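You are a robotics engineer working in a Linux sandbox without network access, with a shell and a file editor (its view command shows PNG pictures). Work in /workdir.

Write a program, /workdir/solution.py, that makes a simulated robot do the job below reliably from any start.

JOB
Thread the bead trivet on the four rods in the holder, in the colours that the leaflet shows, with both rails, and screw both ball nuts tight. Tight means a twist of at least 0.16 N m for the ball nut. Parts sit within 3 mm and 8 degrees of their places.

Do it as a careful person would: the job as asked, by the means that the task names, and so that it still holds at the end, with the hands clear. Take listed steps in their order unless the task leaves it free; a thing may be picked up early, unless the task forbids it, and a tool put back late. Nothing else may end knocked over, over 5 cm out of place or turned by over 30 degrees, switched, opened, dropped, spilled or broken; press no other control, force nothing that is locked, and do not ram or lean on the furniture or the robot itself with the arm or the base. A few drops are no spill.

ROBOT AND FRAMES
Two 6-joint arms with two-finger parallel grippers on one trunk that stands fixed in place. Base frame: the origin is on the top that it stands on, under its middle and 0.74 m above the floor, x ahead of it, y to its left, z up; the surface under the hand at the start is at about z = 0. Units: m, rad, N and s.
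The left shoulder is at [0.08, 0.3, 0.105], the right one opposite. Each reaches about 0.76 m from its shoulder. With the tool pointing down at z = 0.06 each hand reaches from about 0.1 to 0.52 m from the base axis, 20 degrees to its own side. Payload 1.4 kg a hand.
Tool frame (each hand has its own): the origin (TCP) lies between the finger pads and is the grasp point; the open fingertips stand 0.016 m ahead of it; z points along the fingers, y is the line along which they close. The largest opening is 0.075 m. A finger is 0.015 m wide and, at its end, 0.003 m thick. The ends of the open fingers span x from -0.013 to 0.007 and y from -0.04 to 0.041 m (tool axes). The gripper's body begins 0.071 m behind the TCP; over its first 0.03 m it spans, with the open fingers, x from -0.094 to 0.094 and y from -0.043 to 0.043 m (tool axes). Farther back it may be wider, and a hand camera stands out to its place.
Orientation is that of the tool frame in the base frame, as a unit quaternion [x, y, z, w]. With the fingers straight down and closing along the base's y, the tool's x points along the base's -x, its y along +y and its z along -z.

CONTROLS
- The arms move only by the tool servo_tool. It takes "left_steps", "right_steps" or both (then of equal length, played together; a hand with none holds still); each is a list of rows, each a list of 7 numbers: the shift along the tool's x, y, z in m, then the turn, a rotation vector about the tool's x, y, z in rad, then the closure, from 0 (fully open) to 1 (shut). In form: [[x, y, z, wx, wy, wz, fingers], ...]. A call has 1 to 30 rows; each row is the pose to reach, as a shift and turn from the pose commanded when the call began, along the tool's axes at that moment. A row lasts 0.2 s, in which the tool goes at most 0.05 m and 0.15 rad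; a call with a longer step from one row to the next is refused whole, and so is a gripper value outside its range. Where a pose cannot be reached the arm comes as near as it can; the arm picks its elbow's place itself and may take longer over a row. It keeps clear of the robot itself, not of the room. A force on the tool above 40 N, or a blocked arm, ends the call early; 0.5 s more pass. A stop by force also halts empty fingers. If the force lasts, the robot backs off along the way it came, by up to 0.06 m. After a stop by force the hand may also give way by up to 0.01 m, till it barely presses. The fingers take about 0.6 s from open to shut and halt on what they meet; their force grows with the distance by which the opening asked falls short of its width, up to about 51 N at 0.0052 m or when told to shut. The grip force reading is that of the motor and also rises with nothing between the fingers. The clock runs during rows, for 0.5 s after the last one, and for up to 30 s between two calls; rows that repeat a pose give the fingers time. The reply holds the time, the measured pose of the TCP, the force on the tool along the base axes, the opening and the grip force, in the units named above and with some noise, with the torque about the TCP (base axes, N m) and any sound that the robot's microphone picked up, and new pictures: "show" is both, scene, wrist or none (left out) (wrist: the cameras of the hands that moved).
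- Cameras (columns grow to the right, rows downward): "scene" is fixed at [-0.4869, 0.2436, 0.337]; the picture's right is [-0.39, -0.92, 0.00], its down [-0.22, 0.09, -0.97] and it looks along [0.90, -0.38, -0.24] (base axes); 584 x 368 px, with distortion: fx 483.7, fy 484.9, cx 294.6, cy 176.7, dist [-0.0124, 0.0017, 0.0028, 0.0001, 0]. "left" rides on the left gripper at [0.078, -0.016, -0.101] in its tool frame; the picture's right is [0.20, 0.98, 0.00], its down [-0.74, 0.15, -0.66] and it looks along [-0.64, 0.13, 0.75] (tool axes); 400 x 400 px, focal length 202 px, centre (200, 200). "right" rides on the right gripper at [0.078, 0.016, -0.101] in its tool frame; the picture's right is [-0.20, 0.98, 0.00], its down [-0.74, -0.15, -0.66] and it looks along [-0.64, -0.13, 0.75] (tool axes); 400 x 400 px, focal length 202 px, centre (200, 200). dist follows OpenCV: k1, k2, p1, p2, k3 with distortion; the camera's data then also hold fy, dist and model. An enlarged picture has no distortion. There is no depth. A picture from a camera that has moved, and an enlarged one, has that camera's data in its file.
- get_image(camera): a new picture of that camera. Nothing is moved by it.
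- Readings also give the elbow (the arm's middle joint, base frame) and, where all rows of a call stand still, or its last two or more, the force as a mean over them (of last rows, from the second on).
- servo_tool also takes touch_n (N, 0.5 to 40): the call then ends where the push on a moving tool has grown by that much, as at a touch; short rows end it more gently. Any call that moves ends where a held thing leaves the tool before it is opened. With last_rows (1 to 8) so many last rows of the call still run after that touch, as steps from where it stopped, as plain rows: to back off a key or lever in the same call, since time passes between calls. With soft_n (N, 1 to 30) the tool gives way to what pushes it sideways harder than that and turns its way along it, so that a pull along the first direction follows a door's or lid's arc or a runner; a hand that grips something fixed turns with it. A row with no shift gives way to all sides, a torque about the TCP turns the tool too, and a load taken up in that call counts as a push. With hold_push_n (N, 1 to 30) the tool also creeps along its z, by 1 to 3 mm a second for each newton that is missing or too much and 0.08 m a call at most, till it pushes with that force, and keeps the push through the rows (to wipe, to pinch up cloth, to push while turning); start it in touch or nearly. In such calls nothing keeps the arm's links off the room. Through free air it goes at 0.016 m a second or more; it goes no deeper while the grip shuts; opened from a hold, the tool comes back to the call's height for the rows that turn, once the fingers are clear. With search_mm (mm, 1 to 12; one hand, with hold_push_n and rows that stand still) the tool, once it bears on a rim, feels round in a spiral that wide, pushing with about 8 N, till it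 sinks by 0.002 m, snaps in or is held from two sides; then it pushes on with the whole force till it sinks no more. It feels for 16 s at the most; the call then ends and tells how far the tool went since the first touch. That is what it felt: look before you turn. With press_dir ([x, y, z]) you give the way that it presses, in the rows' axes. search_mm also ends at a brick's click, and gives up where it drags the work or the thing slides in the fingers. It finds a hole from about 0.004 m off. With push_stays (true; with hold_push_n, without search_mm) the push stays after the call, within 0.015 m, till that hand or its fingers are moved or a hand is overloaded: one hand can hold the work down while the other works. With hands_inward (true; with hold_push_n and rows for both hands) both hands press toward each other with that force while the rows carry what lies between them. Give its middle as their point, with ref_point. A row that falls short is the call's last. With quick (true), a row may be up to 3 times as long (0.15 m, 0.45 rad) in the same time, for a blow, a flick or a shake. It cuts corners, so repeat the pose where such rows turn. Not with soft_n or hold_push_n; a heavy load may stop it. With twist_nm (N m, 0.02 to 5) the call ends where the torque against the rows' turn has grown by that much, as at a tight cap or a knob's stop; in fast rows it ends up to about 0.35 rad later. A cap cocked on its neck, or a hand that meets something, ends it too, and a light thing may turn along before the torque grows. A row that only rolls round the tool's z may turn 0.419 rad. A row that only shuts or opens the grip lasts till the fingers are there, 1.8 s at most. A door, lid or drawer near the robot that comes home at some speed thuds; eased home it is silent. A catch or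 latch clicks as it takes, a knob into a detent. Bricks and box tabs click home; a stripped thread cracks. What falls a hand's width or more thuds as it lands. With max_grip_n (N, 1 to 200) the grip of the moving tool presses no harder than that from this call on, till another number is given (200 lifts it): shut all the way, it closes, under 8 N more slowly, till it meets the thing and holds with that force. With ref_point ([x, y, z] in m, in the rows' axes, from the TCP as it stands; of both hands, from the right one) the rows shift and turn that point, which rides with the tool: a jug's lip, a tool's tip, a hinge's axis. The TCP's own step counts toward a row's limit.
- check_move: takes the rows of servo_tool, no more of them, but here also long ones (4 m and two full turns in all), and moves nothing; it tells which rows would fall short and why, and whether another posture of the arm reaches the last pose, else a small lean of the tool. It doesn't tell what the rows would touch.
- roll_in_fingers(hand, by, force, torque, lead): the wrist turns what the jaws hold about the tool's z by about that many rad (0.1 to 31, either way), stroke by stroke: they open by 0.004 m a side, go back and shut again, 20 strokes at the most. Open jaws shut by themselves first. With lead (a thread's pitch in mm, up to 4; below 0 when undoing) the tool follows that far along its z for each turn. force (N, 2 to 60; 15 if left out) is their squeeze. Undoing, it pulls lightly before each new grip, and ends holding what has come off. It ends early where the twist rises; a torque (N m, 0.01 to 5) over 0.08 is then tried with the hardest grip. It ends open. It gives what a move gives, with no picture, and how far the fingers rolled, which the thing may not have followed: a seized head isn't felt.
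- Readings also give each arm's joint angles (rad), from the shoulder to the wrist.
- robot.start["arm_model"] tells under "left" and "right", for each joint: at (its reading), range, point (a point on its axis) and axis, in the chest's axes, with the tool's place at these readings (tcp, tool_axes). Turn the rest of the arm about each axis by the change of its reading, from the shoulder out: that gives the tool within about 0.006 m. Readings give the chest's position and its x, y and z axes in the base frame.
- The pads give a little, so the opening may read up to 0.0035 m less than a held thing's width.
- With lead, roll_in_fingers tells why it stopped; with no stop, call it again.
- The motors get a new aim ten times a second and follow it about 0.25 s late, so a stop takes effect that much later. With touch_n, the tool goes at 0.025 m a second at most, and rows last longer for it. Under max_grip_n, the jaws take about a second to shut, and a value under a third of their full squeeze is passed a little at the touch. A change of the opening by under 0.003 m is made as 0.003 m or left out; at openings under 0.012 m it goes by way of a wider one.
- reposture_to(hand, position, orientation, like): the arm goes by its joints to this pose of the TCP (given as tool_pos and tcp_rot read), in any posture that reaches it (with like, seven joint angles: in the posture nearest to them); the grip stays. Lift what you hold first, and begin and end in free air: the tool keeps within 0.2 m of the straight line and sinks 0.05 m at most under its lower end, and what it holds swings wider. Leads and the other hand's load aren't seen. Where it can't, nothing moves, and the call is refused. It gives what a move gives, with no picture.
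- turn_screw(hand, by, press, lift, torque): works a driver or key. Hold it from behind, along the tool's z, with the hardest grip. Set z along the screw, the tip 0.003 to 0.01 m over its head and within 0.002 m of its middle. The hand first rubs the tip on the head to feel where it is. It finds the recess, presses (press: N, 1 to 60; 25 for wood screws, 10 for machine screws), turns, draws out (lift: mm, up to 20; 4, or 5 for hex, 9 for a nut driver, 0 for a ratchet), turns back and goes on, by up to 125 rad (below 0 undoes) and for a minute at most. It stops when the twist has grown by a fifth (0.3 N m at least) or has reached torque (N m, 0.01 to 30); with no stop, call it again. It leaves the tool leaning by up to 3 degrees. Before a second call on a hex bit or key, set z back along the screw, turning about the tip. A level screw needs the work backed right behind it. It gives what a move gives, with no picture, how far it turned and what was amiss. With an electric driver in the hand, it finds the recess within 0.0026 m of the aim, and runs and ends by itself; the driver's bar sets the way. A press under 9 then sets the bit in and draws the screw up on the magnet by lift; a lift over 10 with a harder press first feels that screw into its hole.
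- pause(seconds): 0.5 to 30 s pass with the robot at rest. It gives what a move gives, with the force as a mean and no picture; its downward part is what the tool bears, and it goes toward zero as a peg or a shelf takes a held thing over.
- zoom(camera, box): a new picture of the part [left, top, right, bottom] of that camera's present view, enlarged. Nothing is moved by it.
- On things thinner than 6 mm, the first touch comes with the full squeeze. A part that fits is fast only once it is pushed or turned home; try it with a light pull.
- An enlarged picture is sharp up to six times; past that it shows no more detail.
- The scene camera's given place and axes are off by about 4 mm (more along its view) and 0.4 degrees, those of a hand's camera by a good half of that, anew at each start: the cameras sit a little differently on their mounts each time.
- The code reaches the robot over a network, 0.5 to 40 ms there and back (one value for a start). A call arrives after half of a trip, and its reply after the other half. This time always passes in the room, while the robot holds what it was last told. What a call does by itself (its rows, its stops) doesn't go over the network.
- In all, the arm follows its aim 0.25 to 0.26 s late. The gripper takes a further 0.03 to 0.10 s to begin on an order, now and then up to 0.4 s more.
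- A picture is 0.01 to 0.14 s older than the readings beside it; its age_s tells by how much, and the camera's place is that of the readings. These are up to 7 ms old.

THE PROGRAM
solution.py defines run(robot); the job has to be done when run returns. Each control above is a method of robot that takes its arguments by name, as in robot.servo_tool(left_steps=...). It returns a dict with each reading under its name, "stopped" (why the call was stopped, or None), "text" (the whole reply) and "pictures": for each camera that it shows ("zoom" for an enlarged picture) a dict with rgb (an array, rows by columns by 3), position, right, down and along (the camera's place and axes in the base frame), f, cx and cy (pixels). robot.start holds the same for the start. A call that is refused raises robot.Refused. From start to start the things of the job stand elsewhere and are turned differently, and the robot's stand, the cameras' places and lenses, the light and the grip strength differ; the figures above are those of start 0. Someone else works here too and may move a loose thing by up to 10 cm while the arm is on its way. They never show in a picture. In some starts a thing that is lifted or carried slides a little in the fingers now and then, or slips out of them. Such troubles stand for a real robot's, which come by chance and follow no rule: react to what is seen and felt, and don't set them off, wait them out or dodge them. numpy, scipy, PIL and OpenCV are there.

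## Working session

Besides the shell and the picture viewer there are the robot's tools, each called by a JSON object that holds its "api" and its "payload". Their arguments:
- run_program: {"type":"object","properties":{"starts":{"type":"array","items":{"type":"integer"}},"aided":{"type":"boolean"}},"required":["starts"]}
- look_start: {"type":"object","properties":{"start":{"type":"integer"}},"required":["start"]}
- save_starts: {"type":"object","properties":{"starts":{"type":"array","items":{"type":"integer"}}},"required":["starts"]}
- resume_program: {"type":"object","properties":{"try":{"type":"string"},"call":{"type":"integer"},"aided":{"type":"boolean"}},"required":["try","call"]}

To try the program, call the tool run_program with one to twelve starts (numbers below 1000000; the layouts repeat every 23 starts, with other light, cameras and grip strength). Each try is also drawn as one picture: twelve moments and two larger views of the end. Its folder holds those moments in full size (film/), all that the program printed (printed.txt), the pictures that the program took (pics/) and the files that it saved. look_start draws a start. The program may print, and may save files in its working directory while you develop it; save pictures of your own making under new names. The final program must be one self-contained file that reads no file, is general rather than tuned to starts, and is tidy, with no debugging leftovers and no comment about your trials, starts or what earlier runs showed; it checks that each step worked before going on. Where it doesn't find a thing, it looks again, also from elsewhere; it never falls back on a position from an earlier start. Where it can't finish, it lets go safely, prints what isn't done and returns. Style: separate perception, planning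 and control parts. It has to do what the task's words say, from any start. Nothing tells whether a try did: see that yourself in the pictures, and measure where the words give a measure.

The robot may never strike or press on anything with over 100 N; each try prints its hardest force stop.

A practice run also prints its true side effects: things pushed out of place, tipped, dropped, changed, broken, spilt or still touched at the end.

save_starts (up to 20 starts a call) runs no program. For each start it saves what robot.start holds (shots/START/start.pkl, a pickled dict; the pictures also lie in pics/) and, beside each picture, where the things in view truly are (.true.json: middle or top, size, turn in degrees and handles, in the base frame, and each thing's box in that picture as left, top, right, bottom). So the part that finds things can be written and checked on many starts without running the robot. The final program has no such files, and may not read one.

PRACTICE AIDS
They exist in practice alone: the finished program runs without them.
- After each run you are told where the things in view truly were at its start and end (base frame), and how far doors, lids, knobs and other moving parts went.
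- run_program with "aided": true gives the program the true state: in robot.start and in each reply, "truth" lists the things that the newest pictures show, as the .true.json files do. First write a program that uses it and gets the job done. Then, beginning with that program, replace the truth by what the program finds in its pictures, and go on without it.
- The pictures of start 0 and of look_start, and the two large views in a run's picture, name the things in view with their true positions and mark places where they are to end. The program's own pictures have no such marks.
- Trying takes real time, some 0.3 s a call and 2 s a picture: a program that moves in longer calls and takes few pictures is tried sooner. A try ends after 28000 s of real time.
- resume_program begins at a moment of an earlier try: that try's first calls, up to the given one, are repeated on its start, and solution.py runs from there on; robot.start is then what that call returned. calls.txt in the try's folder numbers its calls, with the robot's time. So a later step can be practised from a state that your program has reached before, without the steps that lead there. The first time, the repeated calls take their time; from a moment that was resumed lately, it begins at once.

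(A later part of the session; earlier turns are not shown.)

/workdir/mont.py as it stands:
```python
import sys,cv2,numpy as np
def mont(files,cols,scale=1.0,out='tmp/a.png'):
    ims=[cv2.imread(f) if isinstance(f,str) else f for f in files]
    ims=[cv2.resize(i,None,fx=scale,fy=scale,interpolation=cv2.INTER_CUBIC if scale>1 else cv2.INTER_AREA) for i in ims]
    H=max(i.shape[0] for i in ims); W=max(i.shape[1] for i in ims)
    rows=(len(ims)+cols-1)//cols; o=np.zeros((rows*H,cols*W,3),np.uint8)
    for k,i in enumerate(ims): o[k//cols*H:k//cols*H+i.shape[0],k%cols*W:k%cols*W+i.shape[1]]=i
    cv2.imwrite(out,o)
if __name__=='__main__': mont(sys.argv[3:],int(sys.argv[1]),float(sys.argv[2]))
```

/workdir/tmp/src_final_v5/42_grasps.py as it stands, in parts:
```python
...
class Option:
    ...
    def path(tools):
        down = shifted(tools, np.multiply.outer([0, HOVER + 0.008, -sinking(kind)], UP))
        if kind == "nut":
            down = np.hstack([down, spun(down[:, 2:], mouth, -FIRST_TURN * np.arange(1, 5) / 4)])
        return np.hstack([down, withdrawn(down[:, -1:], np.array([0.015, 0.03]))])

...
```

{"api": "run_program", "payload": {"starts": [76,79,85,88], "aided": false}}

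```text
start 76: the program ran to its end; ended at 1388 s after 1075 calls; force stops 0; side effects: none; picture: runs/045_start76/film.png
truly, at the start (base frame, m): trivet bead middle [0.484, -0.353, 0.015], turned -34.0 degrees; trivet bead middle [0.125, 0.059, 0.015], turned -44.0 degrees; trivet bead middle [0.24, 0.022, 0.015], turned -44.0 degrees; trivet bead middle [0.394, -0.293, 0.015], turned -34.0 degrees; trivet bead middle [0.162, 0.098, 0.015], turned -44.0 degrees; trivet bead middle [0.086, 0.096, 0.015], turned -44.0 degrees; trivet bead middle [0.202, -0.016, 0.015], turned -44.0 degrees; trivet bead middle [0.409, -0.368, 0.015], turned -34.0 degrees; trivet rail middle [0.28, 0.138, 0.007], turned -10.0 degrees; trivet bead middle [0.528, -0.384, 0.015], turned -34.0 degrees; trivet bead middle [0.163, 0.021, 0.015], turned -44.0 degrees; trivet bead middle [0.123, 0.135, 0.015], turned -44.0 degrees; trivet bead middle [0.439, -0.323, 0.015], turned -34.0 degrees; trivet bead middle [0.498, -0.428, 0.015], turned -34.0 degrees; trivet bead middle [0.364, -0.337, 0.015], turned -34.0 degrees; trivet bead middle [0.453, -0.398, 0.015], turned -34.0 degrees
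truly, at the end (base frame, m): trivet bead middle [0.361, -0.086, 0.056], turned 89.0 degrees; trivet bead middle [0.362, -0.086, 0.035], turned -150.0 degrees; trivet bead middle [0.381, -0.105, 0.035], turned -109.0 degrees; trivet bead middle [0.381, -0.104, 0.056], turned -52.0 degrees; trivet bead middle [0.381, -0.105, 0.092], turned -142.0 degrees; trivet bead middle [0.343, -0.067, 0.035], turned -164.0 degrees; trivet bead middle [0.399, -0.124, 0.035], turned -145.0 degrees; trivet bead middle [0.362, -0.086, 0.092], turned 51.0 degrees; trivet rail middle [0.371, -0.095, 0.074], turned -45.0 degrees; trivet bead middle [0.381, -0.104, 0.113], turned -70.0 degrees; trivet bead middle [0.399, -0.124, 0.056], turned -126.0 degrees; trivet bead middle [0.343, -0.067, 0.056], turned -141.0 degrees; trivet bead middle [0.362, -0.086, 0.113], turned -84.0 degrees; trivet bead middle [0.344, -0.067, 0.113], turned -10.0 degrees; trivet bead middle [0.4, -0.123, 0.092], turned -20.0 degrees; trivet bead middle [0.344, -0.067, 0.092], turned -17.0 degrees
Setback after 15 parts: the teal part is not where it was.
The trivet is threaded and both nuts are tight.

start 79: the program ran to its end; ended at 1576 s after 1228 calls; force stops 0; side effects: none; picture: runs/045_start79/film.png
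truly, at the start (base frame, m): trivet bead middle [0.495, -0.314, 0.015], turned -24.0 degrees; trivet bead middle [0.138, 0.054, 0.015], turned -46.0 degrees; trivet bead middle [0.252, 0.013, 0.015], turned -46.0 degrees; trivet bead middle [0.396, -0.271, 0.015], turned -24.0 degrees; trivet bead middle [0.177, 0.091, 0.015], turned -46.0 degrees; trivet bead middle [0.101, 0.092, 0.015], turned -46.0 degrees; trivet bead middle [0.213, -0.024, 0.015], turned -46.0 degrees; trivet bead middle [0.424, -0.342, 0.015], turned -24.0 degrees; trivet rail middle [0.21, 0.208, 0.007], turned -46.0 degrees; trivet bead middle [0.544, -0.336, 0.015], turned -24.0 degrees; trivet bead middle [0.176, 0.015, 0.015], turned -46.0 degrees; trivet bead middle [0.139, 0.13, 0.015], turned -46.0 degrees; trivet bead middle [0.445, -0.292, 0.015], turned -24.0 degrees; trivet bead middle [0.522, -0.385, 0.015], turned -24.0 degrees; trivet bead middle [0.374, -0.32, 0.015], turned -24.0 degrees; trivet bead middle [0.473, -0.364, 0.015], turned -24.0 degrees
truly, at the end (base frame, m): trivet bead middle [0.382, -0.105, 0.056], turned 40.0 degrees; trivet bead middle [0.382, -0.105, 0.035], turned -150.0 degrees; trivet bead middle [0.4, -0.123, 0.113], turned -97.0 degrees; trivet bead middle [0.4, -0.124, 0.035], turned -33.0 degrees; trivet bead middle [0.363, -0.086, 0.092], turned -26.0 degrees; trivet bead middle [0.362, -0.086, 0.056], turned 21.0 degrees; trivet bead middle [0.343, -0.067, 0.035], turned -134.0 degrees; trivet bead middle [0.344, -0.067, 0.056], turned -45.0 degrees; trivet rail middle [0.371, -0.095, 0.074], turned -44.0 degrees; trivet bead middle [0.363, -0.086, 0.113], turned -100.0 degrees; trivet bead middle [0.4, -0.124, 0.056], turned -118.0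 degrees; trivet bead middle [0.382, -0.105, 0.092], turned -167.0 degrees; trivet bead middle [0.4, -0.124, 0.092], turned -28.0 degrees; trivet bead middle [0.344, -0.067, 0.113], turned -7.0 degrees; trivet bead middle [0.344, -0.067, 0.092], turned -2.0 degrees; trivet bead middle [0.382, -0.105, 0.113], turned -28.0 degrees
Setback after 10 parts: the cream part is not where it was.
Setback after 15 parts: the teal part has rolled in the fingers.
Setback after 17 parts: no way was found to take a rail part.
The trivet is threaded and both nuts are tight.

start 85: the program ran to its end; ended at 1480 s after 1222 calls; force stops 0; side effects: none; picture: runs/045_start85/film.png
truly, at the start (base frame, m): trivet bead middle [0.509, -0.354, 0.015], turned -28.0 degrees; trivet bead middle [0.138, -0.107, 0.015], turned -51.0 degrees; trivet bead middle [0.248, -0.156, 0.015], turned -51.0 degrees; trivet bead middle [0.414, -0.303, 0.015], turned -28.0 degrees; trivet bead middle [0.18, -0.072, 0.015], turned -51.0 degrees; trivet bead middle [0.104, -0.065, 0.015], turned -51.0 degrees; trivet bead middle [0.206, -0.19, 0.015], turned -51.0 degrees; trivet bead middle [0.436, -0.376, 0.015], turned -28.0 degrees; trivet rail middle [0.258, 0.141, 0.007], turned 81.0 degrees; trivet bead middle [0.557, -0.379, 0.015], turned -28.0 degrees; trivet bead middle [0.172, -0.148, 0.015], turned -51.0 degrees; trivet bead middle [0.145, -0.031, 0.015], turned -51.0 degrees; trivet bead middle [0.462, -0.328, 0.015], turned -28.0 degrees; trivet bead middle [0.532, -0.427, 0.015], turned -28.0 degrees; trivet bead middle [0.389, -0.351, 0.015], turned -28.0 degrees; trivet bead middle [0.484, -0.401, 0.015], turned -28.0 degrees
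truly, at the end (base frame, m): trivet bead middle [0.362, -0.086, 0.056], turned -62.0 degrees; trivet bead middle [0.4, -0.124, 0.113], turned -157.0 degrees; trivet bead middle [0.381, -0.105, 0.035], turned -108.0 degrees; trivet bead middle [0.4, -0.124, 0.035], turned -36.0 degrees; trivet bead middle [0.343, -0.067, 0.056], turned -117.0 degrees; trivet bead middle [0.343, -0.067, 0.035], turned -106.0 degrees; trivet bead middle [0.381, -0.106, 0.056], turned -55.0 degrees; trivet bead middle [0.381, -0.105, 0.092], turned -68.0 degrees; trivet rail middle [0.372, -0.096, 0.074], turned 134.0 degrees; trivet bead middle [0.362, -0.086, 0.113], turned -68.0 degrees; trivet bead middle [0.362, -0.086, 0.092], turned -39.0 degrees; trivet bead middle [0.4, -0.124, 0.056], turned -138.0 degrees; trivet bead middle [0.344, -0.068, 0.092], turned -27.0 degrees; trivet bead middle [0.344, -0.068, 0.113], turned -21.0 degrees; trivet bead middle [0.4, -0.124, 0.092], turned -28.0 degrees; trivet bead middle [0.381, -0.105, 0.113], turned -35.0 degrees
Setback after 17 parts: the right arm was stopped: stopped in row 27 (right hand): the held thing left the tool; the commanded pose is now the measured one.
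Setback after 17 parts: the rail part has not gone onto its rod.
The trivet is threaded and both nuts are tight.

start 88: the program ran to its end; ended at 1316 s after 1057 calls; force stops 0; side effects: none; picture: runs/045_start88/film.png
truly, at the start (base frame, m): trivet bead middle [0.308, -0.384, 0.015], turned -68.0 degrees; trivet bead middle [0.302, 0.24, 0.015], turned -87.0 degrees; trivet bead middle [0.363, 0.135, 0.015], turned -87.0 degrees; trivet bead middle [0.268, -0.283, 0.015], turned -68.0 degrees; trivet bead middle [0.356, 0.243, 0.015], turned -87.0 degrees; trivet bead middle [0.299, 0.294, 0.015], turned -87.0 degrees; trivet bead middle [0.309, 0.132, 0.015], turned -87.0 degrees; trivet bead middle [0.238, -0.353, 0.015], turned -68.0 degrees; trivet rail middle [0.154, -0.041, 0.007], turned 105.0 degrees; trivet bead middle [0.328, -0.434, 0.015], turned -68.0 degrees; trivet bead middle [0.305, 0.186, 0.015], turned -87.0 degrees; trivet bead middle [0.353, 0.297, 0.015], turned -87.0 degrees; trivet bead middle [0.288, -0.334, 0.015], turned -68.0 degrees; trivet bead middle [0.218, -0.303, 0.015], turned -68.0 degrees; trivet bead middle [0.359, 0.189, 0.015], turned -87.0 degrees; trivet rail middle [0.471, -0.368, 0.007], turned -104.0 degrees
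truly, at the end (base frame, m): trivet bead middle [0.345, -0.094, 0.056], turned -44.0 degrees; trivet bead middle [0.345, -0.04, 0.113], turned -113.0 degrees; trivet bead middle [0.345, -0.067, 0.035], turned -108.0 degrees; trivet bead middle [0.345, -0.067, 0.056], turned 48.0 degrees; trivet bead middle [0.345, -0.067, 0.092], turned -126.0 degrees; trivet bead middle [0.345, -0.041, 0.035], turned -89.0 degrees; trivet bead middle [0.345, -0.12, 0.035], turned -110.0 degrees; trivet bead middle [0.345, -0.12, 0.056], turned 37.0 degrees; trivet rail middle [0.345, -0.081, 0.074], turned 91.0 degrees; trivet bead middle [0.345, -0.12, 0.092], turned 0.0 degrees; trivet bead middle [0.344, -0.041, 0.056], turned -89.0 degrees; trivet bead middle [0.345, -0.093, 0.092], turned -112.0 degrees; trivet bead middle [0.345, -0.04, 0.092], turned -9.0 degrees; trivet bead middle [0.345, -0.094, 0.035], turned -6.0 degrees; trivet bead middle [0.345, -0.066, 0.113], turned -36.0 degrees; trivet bead middle [0.345, -0.093, 0.113], turned 34.0 degrees
Setback after 5 parts: the pink part is not where it was.
Setback after 18 parts: the nut part is not where it was.
The trivet is threaded and both nuts are tight.
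```

```bash
cd /workdir && ls runs | tail -8 && cmp solution.py tmp/final_v5.py && wc -l solution.py && cat dev/mont.py && for s in 76 79 85 88; do ls runs/045_start$s; ls runs/045_start$s/pics | grep png | sort -n | tail -3; done
```

```text
042_start67
042_start72
042_start74
042_start75
045_start76
045_start79
045_start85
045_start88
2563 solution.pycat: dev/mont.py: No such file or directory
```

```bash
cd /workdir && ls . dev tmp | head -150; grep -rn "def mont" --include=*.py . | head; cat tmp/p.py; for s in 76 79 85 88; do ls runs/045_start$s; ls runs/045_start$s/pics | grep png | sort -n | tail -3; done
```

```text
.:
__pycache__
build.sh
dev
exp
kin.py
mont.py
pics
runs
shots
solution.py
src
start0
tmp

dev:
lib.py
lint.py
load.py
rec.py

tmp:
ax72.py
b.png
balls.pkl
bundle.pkl
bundle.py
c55.py
c55b.py
cal14.py
cal64.pkl
cal72.pkl
cal80.pkl
cell20.pkl
cell21.pkl
cell_46.pkl
cell_54.pkl
cell_55.pkl
cell_60.pkl
cell_63.pkl
cell_64.pkl
cell_67.pkl
cell_72.pkl
cell_74.pkl
cell_75.pkl
cell_80.pkl
cell_89.pkl
cn.py
colours.pkl
d1.py
d10.py
d11.py
d12.py
d13.py
d14.py
d15.py
d16.py
d17.py
d18.py
d19.py
d2.py
d20.py
d21.py
d3.py
d4.py
d5.py
d6.py
d67.py
d7.py
d8.py
d9.py
draw.npy
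err.py
err2.py
events.py
final_v1.py
final_v2.py
final_v3.py
final_v4.py
final_v5.py
g80.py
geo.py
geo2.py
graze.py
graze2.py
hole.py
holes.pkl
j.py
k.py
m.py
m0.png
m1.png
n64.py
n80.py
nax.py
nshape.py
nshape2.py
nshape3.py
nut16.py
nut16b.py
nutstart.py
o0
o1
o1.txt
o2.txt
obs.pkl
obs14.pkl
old_play.txt
p.py
p0.txt
p1.txt
plan_all.py
plan_drift.py
prior.py
prior2.py
probe.pkl
probe1.py
probe2.py
probe3.py
probe4.py
probe_fit.pkl
s1.py
s2.py
s3.py
s4.py
s5.py
s6.py
s7.py
s8.py
s9.py
seqs.pkl
src_before_loweye
src_before_vet
src_final_v2
src_final_v4
src_final_v5
src_old_ctx
t.py
t1.py
t2.py
t3.py
t4.py
t5.py
t6.py
top.py
v.py
why.py
./mont.py:2:def mont(files,cols,scale=1.0,out='tmp/a.png'):
import sys,glob,cv2,os
sys.path.insert(0,'/workdir/dev'); sys.path.insert(0,'/workdir')
from mont import mont
ims=[]
for a in sys.argv[4:]:
    for i in range(int(a.split('-')[0]),int(a.split('-')[-1])+1):
        for f in sorted(glob.glob(sys.argv[3]+'/pics/%03d_*.png'%i)):
            im=cv2.resize(cv2.imread(f),(400,400)); cv2.putText(im,str(i),(5,25),0,.9,(0,0,255),2); ims.append(im)
mont(ims,int(sys.argv[1]),float(sys.argv[2]))
calls.txt
film
film.png
pics
printed.txt
solution.py
1126_zoom.png
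1134_zoom.png
1135_zoom.png
calls.txt
film
film.png
pics
printed.txt
solution.py
1282_zoom.png
1290_zoom.png
1291_zoom.png
calls.txt
film
film.png
pics
printed.txt
solution.py
1274_zoom.png
1282_zoom.png
1283_zoom.png
calls.txt
film
film.png
pics
printed.txt
solution.py
1108_zoom.png
1116_zoom.png
1117_zoom.png
```

```bash
cd /workdir && cat mont.py && cat > tmp/end.py <<'E'
import sys,glob,cv2,os,re
sys.path.insert(0,'/workdir')
from mont import mont
ims=[]
for d in sys.argv[1:]:
    fs=sorted(glob.glob(d+'/pics/*.png'),key=lambda f:int(os.path.basename(f).split('_')[0]))
    for f in fs[-2:]:
        im=cv2.resize(cv2.imread(f),(400,400)); cv2.putText(im,d.split('start')[-1],(5,25),0,.9,(0,0,255),2); ims.append(im)
mont(ims,4,1.0)
E
python3 tmp/end.py runs/045_start76 runs/045_start79 runs/045_start85 runs/045_start88; for s in 76 79 85 88; do echo == $s; tail -25 runs/045_start$s/printed.txt; done
```

```text
import sys,cv2,numpy as np
def mont(files,cols,scale=1.0,out='tmp/a.png'):
    ims=[cv2.imread(f) if isinstance(f,str) else f for f in files]
    ims=[cv2.resize(i,None,fx=scale,fy=scale,interpolation=cv2.INTER_CUBIC if scale>1 else cv2.INTER_AREA) for i in ims]
    H=max(i.shape[0] for i in ims); W=max(i.shape[1] for i in ims)
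    rows=(len(ims)+cols-1)//cols; o=np.zeros((rows*H,cols*W,3),np.uint8)
    for k,i in enumerate(ims): o[k//cols*H:k//cols*H+i.shape[0],k%cols*W:k%cols*W+i.shape[1]]=i
    cv2.imwrite(out,o)
if __name__=='__main__': mont(sys.argv[3:],int(sys.argv[1]),float(sys.argv[2]))
== 76
Setback after 15 parts: the teal part is not where it was.
The trivet is threaded and both nuts are tight.
== 79
Setback after 10 parts: the cream part is not where it was.
Setback after 15 parts: the teal part has rolled in the fingers.
Setback after 17 parts: no way was found to take a rail part.
The trivet is threaded and both nuts are tight.
== 85
Setback after 17 parts: the right arm was stopped: stopped in row 27 (right hand): the held thing left the tool; the commanded pose is now the measured one.
Setback after 17 parts: the rail part has not gone onto its rod.
The trivet is threaded and both nuts are tight.
== 88
Setback after 5 parts: the pink part is not where it was.
Setback after 18 parts: the nut part is not where it was.
The trivet is threaded and both nuts are tight.
```

View /workdir/tmp/a.png

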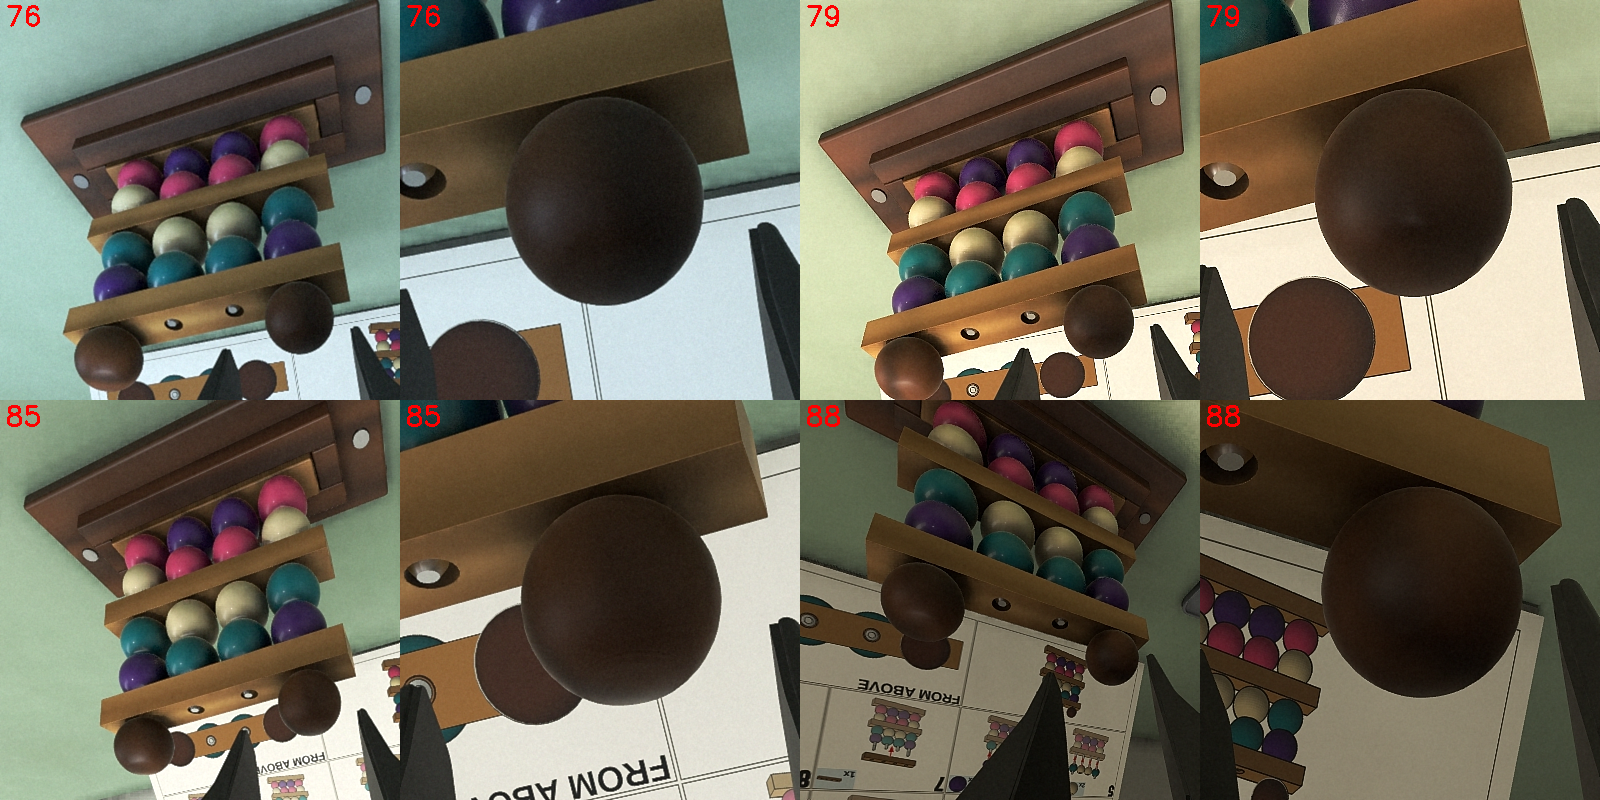

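View /workdir/runs/045_start85/film.png

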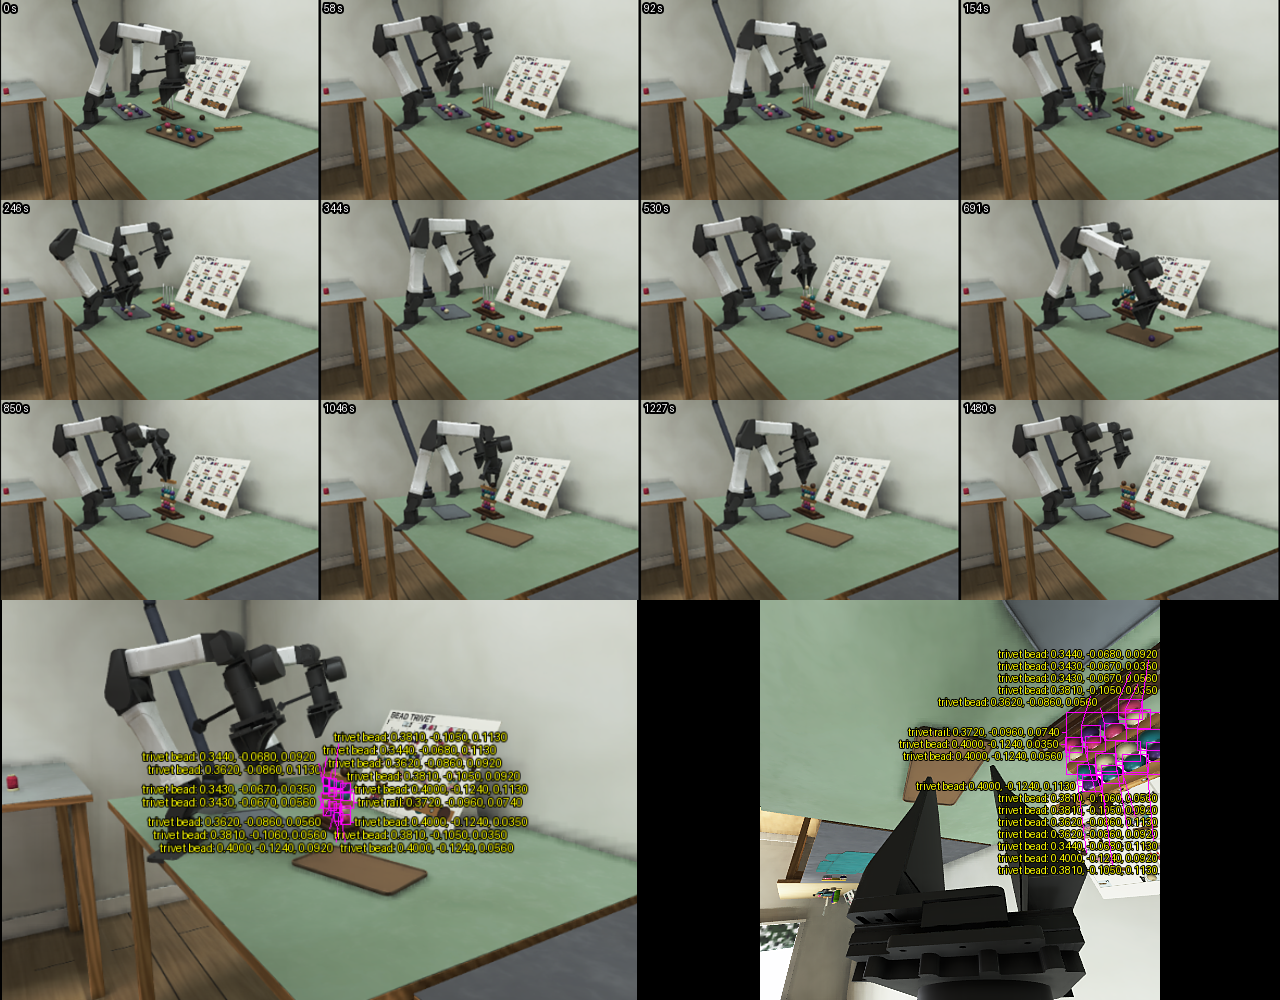

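{"api": "run_program", "payload": {"starts": [93,96,107,114]}}

```text
start 93: the program ran to its end; ended at 1580 s after 1241 calls; force stops 0; side effects: none; picture: runs/046_start93/film.png
truly, at the start (base frame, m): trivet bead middle [0.529, -0.282, 0.015], turned -13.0 degrees; trivet bead middle [0.113, 0.054, 0.015], turned -45.0 degrees; trivet bead middle [0.227, 0.015, 0.015], turned -45.0 degrees; trivet bead middle [0.424, -0.258, 0.015], turned -13.0 degrees; trivet bead middle [0.151, 0.092, 0.015], turned -45.0 degrees; trivet bead middle [0.074, 0.092, 0.015], turned -45.0 degrees; trivet bead middle [0.465, -0.323, 0.015], turned -13.0 degrees; trivet rail middle [0.281, 0.137, 0.007], turned 13.0 degrees; trivet bead middle [0.582, -0.294, 0.015], turned -13.0 degrees; trivet bead middle [0.151, 0.016, 0.015], turned -45.0 degrees; trivet bead middle [0.113, 0.13, 0.015], turned -45.0 degrees; trivet bead middle [0.477, -0.27, 0.015], turned -13.0 degrees; trivet bead middle [0.57, -0.347, 0.015], turned -13.0 degrees; trivet bead middle [0.412, -0.311, 0.015], turned -13.0 degrees; trivet bead middle [0.517, -0.335, 0.015], turned -13.0 degrees; trivet bead middle [0.189, 0.054, 0.015], turned -45.0 degrees
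truly, at the end (base frame, m): trivet bead middle [0.38, -0.104, 0.056], turned 32.0 degrees; trivet bead middle [0.399, -0.123, 0.113], turned -160.0 degrees; trivet bead middle [0.38, -0.104, 0.035], turned -121.0 degrees; trivet bead middle [0.343, -0.067, 0.035], turned -28.0 degrees; trivet bead middle [0.399, -0.123, 0.056], turned -141.0 degrees; trivet bead middle [0.361, -0.085, 0.056], turned 28.0 degrees; trivet bead middle [0.399, -0.123, 0.035], turned -141.0 degrees; trivet bead middle [0.361, -0.085, 0.092], turned 31.0 degrees; trivet rail middle [0.371, -0.094, 0.074], turned -44.0 degrees; trivet bead middle [0.361, -0.085, 0.113], turned -79.0 degrees; trivet bead middle [0.38, -0.104, 0.092], turned -130.0 degrees; trivet bead middle [0.343, -0.067, 0.056], turned -133.0 degrees; trivet bead middle [0.343, -0.066, 0.092], turned -11.0 degrees; trivet bead middle [0.343, -0.066, 0.113], turned 10.0 degrees; trivet bead middle [0.399, -0.123, 0.092], turned -16.0 degrees; trivet bead middle [0.38, -0.104, 0.113], turned -20.0 degrees
Setback after 11 parts: the cream part has not gone onto its rod.
The trivet is threaded and both nuts are tight.

start 96: the program ran to its end; ended at 1363 s after 1037 calls; force stops 0; side effects: none; picture: runs/046_start96/film.png
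truly, at the start (base frame, m): trivet bead middle [0.588, -0.322, 0.015], turned -32.0 degrees; trivet bead middle [0.118, 0.042, 0.015], turned -42.0 degrees; trivet bead middle [0.234, 0.01, 0.015], turned -42.0 degrees; trivet bead middle [0.496, -0.265, 0.015], turned -32.0 degrees; trivet bead middle [0.154, 0.082, 0.015], turned -42.0 degrees; trivet bead middle [0.078, 0.078, 0.015], turned -42.0 degrees; trivet bead middle [0.198, -0.03, 0.015], turned -42.0 degrees; trivet bead middle [0.514, -0.339, 0.015], turned -32.0 degrees; trivet rail middle [0.367, 0.007, 0.007], turned -49.0 degrees; trivet bead middle [0.634, -0.35, 0.015], turned -32.0 degrees; trivet bead middle [0.158, 0.006, 0.015], turned -42.0 degrees; trivet bead middle [0.114, 0.118, 0.015], turned -42.0 degrees; trivet bead middle [0.542, -0.293, 0.015], turned -32.0 degrees; trivet bead middle [0.606, -0.396, 0.015], turned -32.0 degrees; trivet bead middle [0.468, -0.311, 0.015], turned -32.0 degrees; trivet bead middle [0.56, -0.368, 0.015], turned -32.0 degrees
truly, at the end (base frame, m): trivet bead middle [0.362, -0.086, 0.056], turned 34.0 degrees; trivet bead middle [0.4, -0.123, 0.113], turned -154.0 degrees; trivet bead middle [0.38, -0.105, 0.035], turned -103.0 degrees; trivet bead middle [0.343, -0.067, 0.035], turned -37.0 degrees; trivet bead middle [0.343, -0.067, 0.056], turned -107.0 degrees; trivet bead middle [0.38, -0.105, 0.056], turned 152.0 degrees; trivet bead middle [0.399, -0.123, 0.035], turned -134.0 degrees; trivet bead middle [0.38, -0.104, 0.092], turned -61.0 degrees; trivet rail middle [0.371, -0.095, 0.074], turned -45.0 degrees; trivet bead middle [0.362, -0.086, 0.113], turned -88.0 degrees; trivet bead middle [0.361, -0.086, 0.092], turned -157.0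 degrees; trivet bead middle [0.4, -0.123, 0.056], turned -139.0 degrees; trivet bead middle [0.343, -0.067, 0.092], turned -29.0 degrees; trivet bead middle [0.343, -0.067, 0.113], turned -17.0 degrees; trivet bead middle [0.4, -0.123, 0.092], turned -38.0 degrees; trivet bead middle [0.381, -0.104, 0.113], turned -37.0 degrees
Setback after 18 parts: the nut part is not where it was.
The trivet is threaded and both nuts are tight.

start 107: the program ran to its end; ended at 1347 s after 1057 calls; force stops 0; side effects: none; picture: runs/046_start107/film.png
truly, at the start (base frame, m): trivet bead middle [0.201, 0.066, 0.015], turned -122.0 degrees; trivet bead middle [0.512, 0.439, 0.015], turned -163.0 degrees; trivet bead middle [0.424, 0.356, 0.015], turned -163.0 degrees; trivet bead middle [0.258, 0.158, 0.015], turned -122.0 degrees; trivet bead middle [0.527, 0.387, 0.015], turned -163.0 degrees; trivet bead middle [0.564, 0.455, 0.015], turned -163.0 degrees; trivet bead middle [0.408, 0.408, 0.015], turned -163.0 degrees; trivet bead middle [0.183, 0.14, 0.015], turned -122.0 degrees; trivet rail middle [0.64, 0.252, 0.007], turned 122.0 degrees; trivet bead middle [0.172, 0.02, 0.015], turned -122.0 degrees; trivet bead middle [0.46, 0.424, 0.015], turned -163.0 degrees; trivet bead middle [0.579, 0.403, 0.015], turned -163.0 degrees; trivet bead middle [0.229, 0.112, 0.015], turned -122.0 degrees; trivet bead middle [0.126, 0.049, 0.015], turned -122.0 degrees; trivet bead middle [0.212, 0.186, 0.015], turned -122.0 degrees; trivet bead middle [0.155, 0.094, 0.015], turned -122.0 degrees
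truly, at the end (base frame, m): trivet bead middle [0.408, 0.133, 0.056], turned -77.0 degrees; trivet bead middle [0.428, 0.151, 0.113], turned -177.0 degrees; trivet bead middle [0.389, 0.114, 0.035], turned 151.0 degrees; trivet bead middle [0.389, 0.114, 0.056], turned -74.0 degrees; trivet bead middle [0.428, 0.152, 0.056], turned -123.0 degrees; trivet bead middle [0.37, 0.095, 0.035], turned 175.0 degrees; trivet bead middle [0.428, 0.152, 0.035], turned -168.0 degrees; trivet bead middle [0.409, 0.133, 0.092], turned -116.0 degrees; trivet rail middle [0.4, 0.124, 0.131], turned -135.0 degrees; trivet bead middle [0.371, 0.095, 0.092], turned -58.0 degrees; trivet bead middle [0.39, 0.114, 0.092], turned -107.0 degrees; trivet bead middle [0.371, 0.095, 0.056], turned -174.0 degrees; trivet bead middle [0.427, 0.151, 0.092], turned -77.0 degrees; trivet bead middle [0.408, 0.133, 0.035], turned -24.0 degrees; trivet bead middle [0.409, 0.133, 0.113], turned -106.0 degrees; trivet bead middle [0.39, 0.114, 0.113], turned -34.0 degrees
The trivet is threaded and both nuts are tight.

start 114: the program ran to its end; ended at 1455 s after 1172 calls; force stops 0; side effects: none; picture: runs/046_start114/film.png
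truly, at the start (base frame, m): trivet bead middle [0.443, -0.324, 0.015], turned -41.0 degrees; trivet bead middle [0.152, 0.054, 0.015], turned -34.0 degrees; trivet bead middle [0.272, 0.039, 0.015], turned -34.0 degrees; trivet bead middle [0.361, -0.253, 0.015], turned -41.0 degrees; trivet bead middle [0.182, 0.099, 0.015], turned -34.0 degrees; trivet bead middle [0.108, 0.084, 0.015], turned -34.0 degrees; trivet bead middle [0.242, -0.006, 0.015], turned -34.0 degrees; trivet bead middle [0.367, -0.33, 0.015], turned -41.0 degrees; trivet rail middle [0.246, -0.156, 0.007], turned -124.0 degrees; trivet bead middle [0.484, -0.36, 0.015], turned -41.0 degrees; trivet bead middle [0.197, 0.024, 0.015], turned -34.0 degrees; trivet bead middle [0.138, 0.129, 0.015], turned -34.0 degrees; trivet bead middle [0.402, -0.289, 0.015], turned -41.0 degrees; trivet bead middle [0.448, -0.4, 0.015], turned -41.0 degrees; trivet bead middle [0.326, -0.294, 0.015], turned -41.0 degrees; trivet bead middle [0.407, -0.365, 0.015], turned -41.0 degrees
truly, at the end (base frame, m): trivet bead middle [0.397, -0.121, 0.056], turned -77.0 degrees; trivet bead middle [0.416, -0.14, 0.035], turned -116.0 degrees; trivet bead middle [0.397, -0.12, 0.035], turned -167.0 degrees; trivet bead middle [0.378, -0.102, 0.035], turned -48.0 degrees; trivet bead middle [0.415, -0.14, 0.092], turned -150.0 degrees; trivet bead middle [0.416, -0.14, 0.056], turned -166.0 degrees; trivet bead middle [0.434, -0.159, 0.035], turned -127.0 degrees; trivet bead middle [0.397, -0.121, 0.092], turned -67.0 degrees; trivet rail middle [0.406, -0.13, 0.074], turned -46.0 degrees; trivet bead middle [0.397, -0.12, 0.113], turned -85.0 degrees; trivet bead middle [0.378, -0.102, 0.056], turned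 -109.0 degrees; trivet bead middle [0.434, -0.159, 0.056], turned -138.0 degrees; trivet bead middle [0.416, -0.139, 0.113], turned -49.0 degrees; trivet bead middle [0.378, -0.102, 0.113], turned -25.0 degrees; trivet bead middle [0.434, -0.158, 0.092], turned -38.0 degrees; trivet bead middle [0.378, -0.102, 0.092], turned -25.0 degrees
Setback after 4 parts: the cream part has rolled in the fingers.
The trivet is threaded and both nuts are tight.
```

```bash
cd /workdir && python3 tmp/end.py runs/046_start93 runs/046_start96 runs/046_start107 runs/046_start114
```

```text
(no output)
```

View /workdir/tmp/a.png

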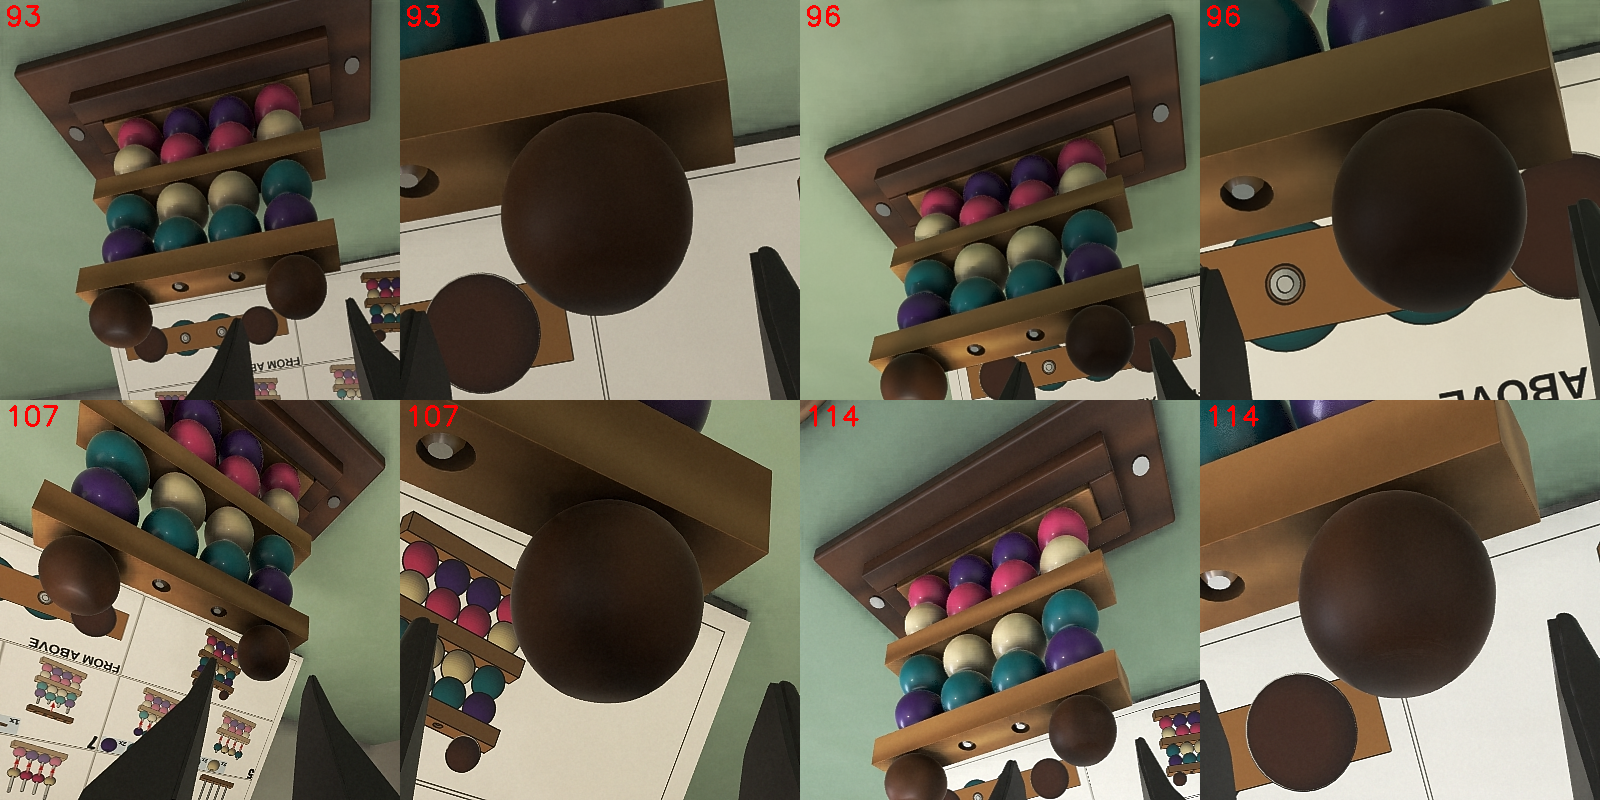

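View /workdir/runs/046_start93/film.png

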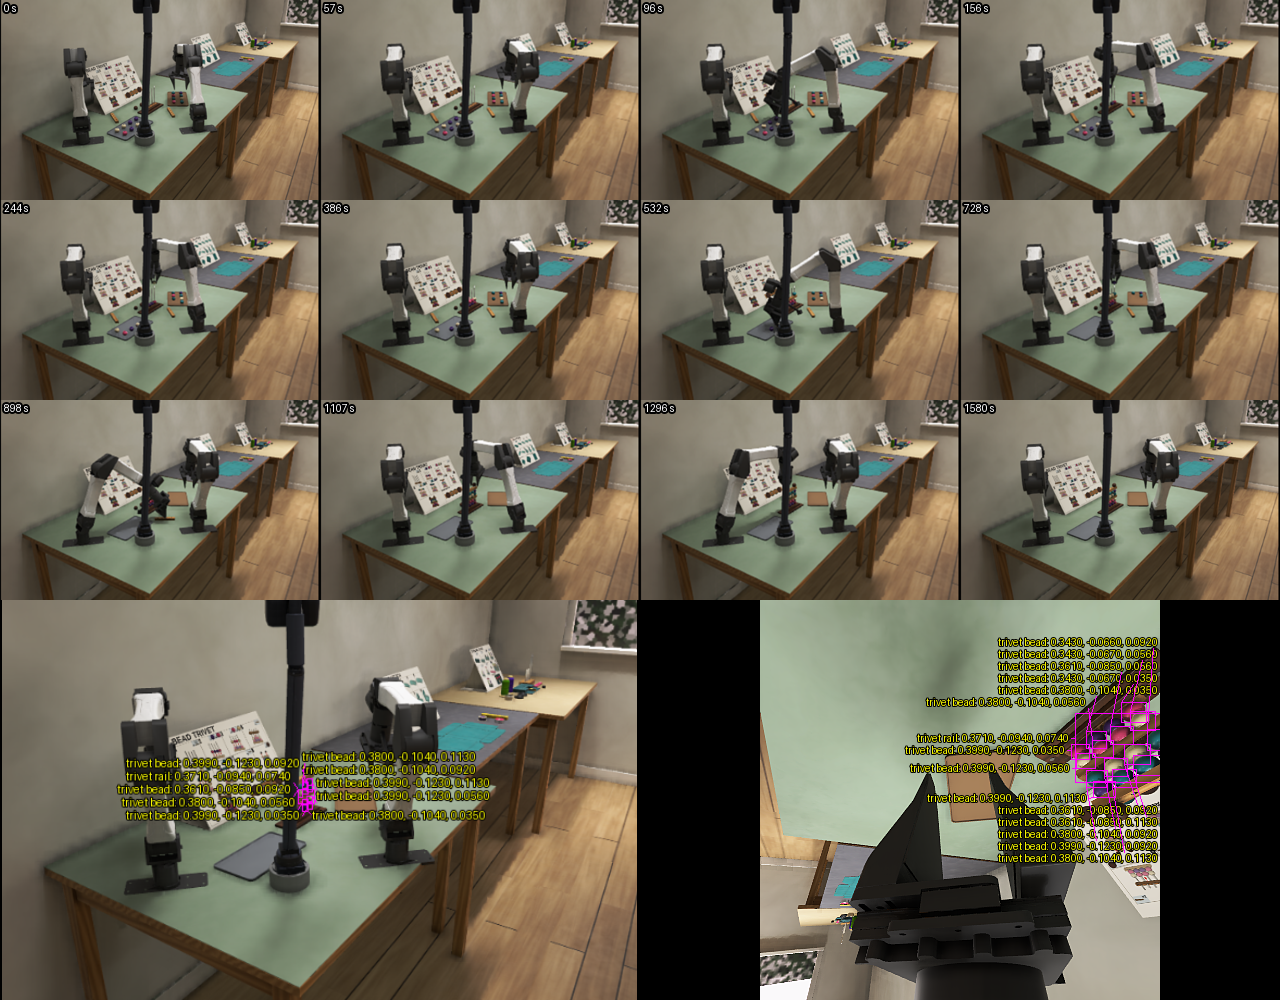

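```bash
cd /workdir && cat tmp/events.py | head -40; head -3 runs/046_start93/calls.txt | cut -c1-300; grep -n -i "thud\|left the tool\|stopped" runs/046_start93/calls.txt | cut -c1-260 | head -20; grep -n "has not gone onto" solution.py
```

```text
import glob,json,sys
run=sys.argv[1]
fs=sorted(glob.glob(run+'/pics/*.json'),key=lambda f:int(f.split('/')[-1].split('_')[0]))
calls=[l.split() for l in open(run+'/calls.txt')]
pc=[c for c in calls if c[3] in('get_image','zoom')]
m={int(c[0]):f for c,f in zip(pc,fs[3:])}
seq=[c[3] for c in calls]
# zoom zoom servo zoom zoom servo servo servo zoom = nut start
pat=['zoom','zoom','servo_tool','zoom','zoom','servo_tool','servo_tool','servo_tool','zoom']
for i in range(len(seq)-9):
    if seq[i:i+9]==pat: print(calls[i][0],calls[i][1],[m[i+1+k].split('/')[-1][:-10] for k in (0,1,3,4,8)])
1 0.8 s reposture_to
2 1.5 s reposture_to
3 3.6 s servo_tool
2314:        raise Setback(f"the {load.kind} part has not gone onto its rod")
```

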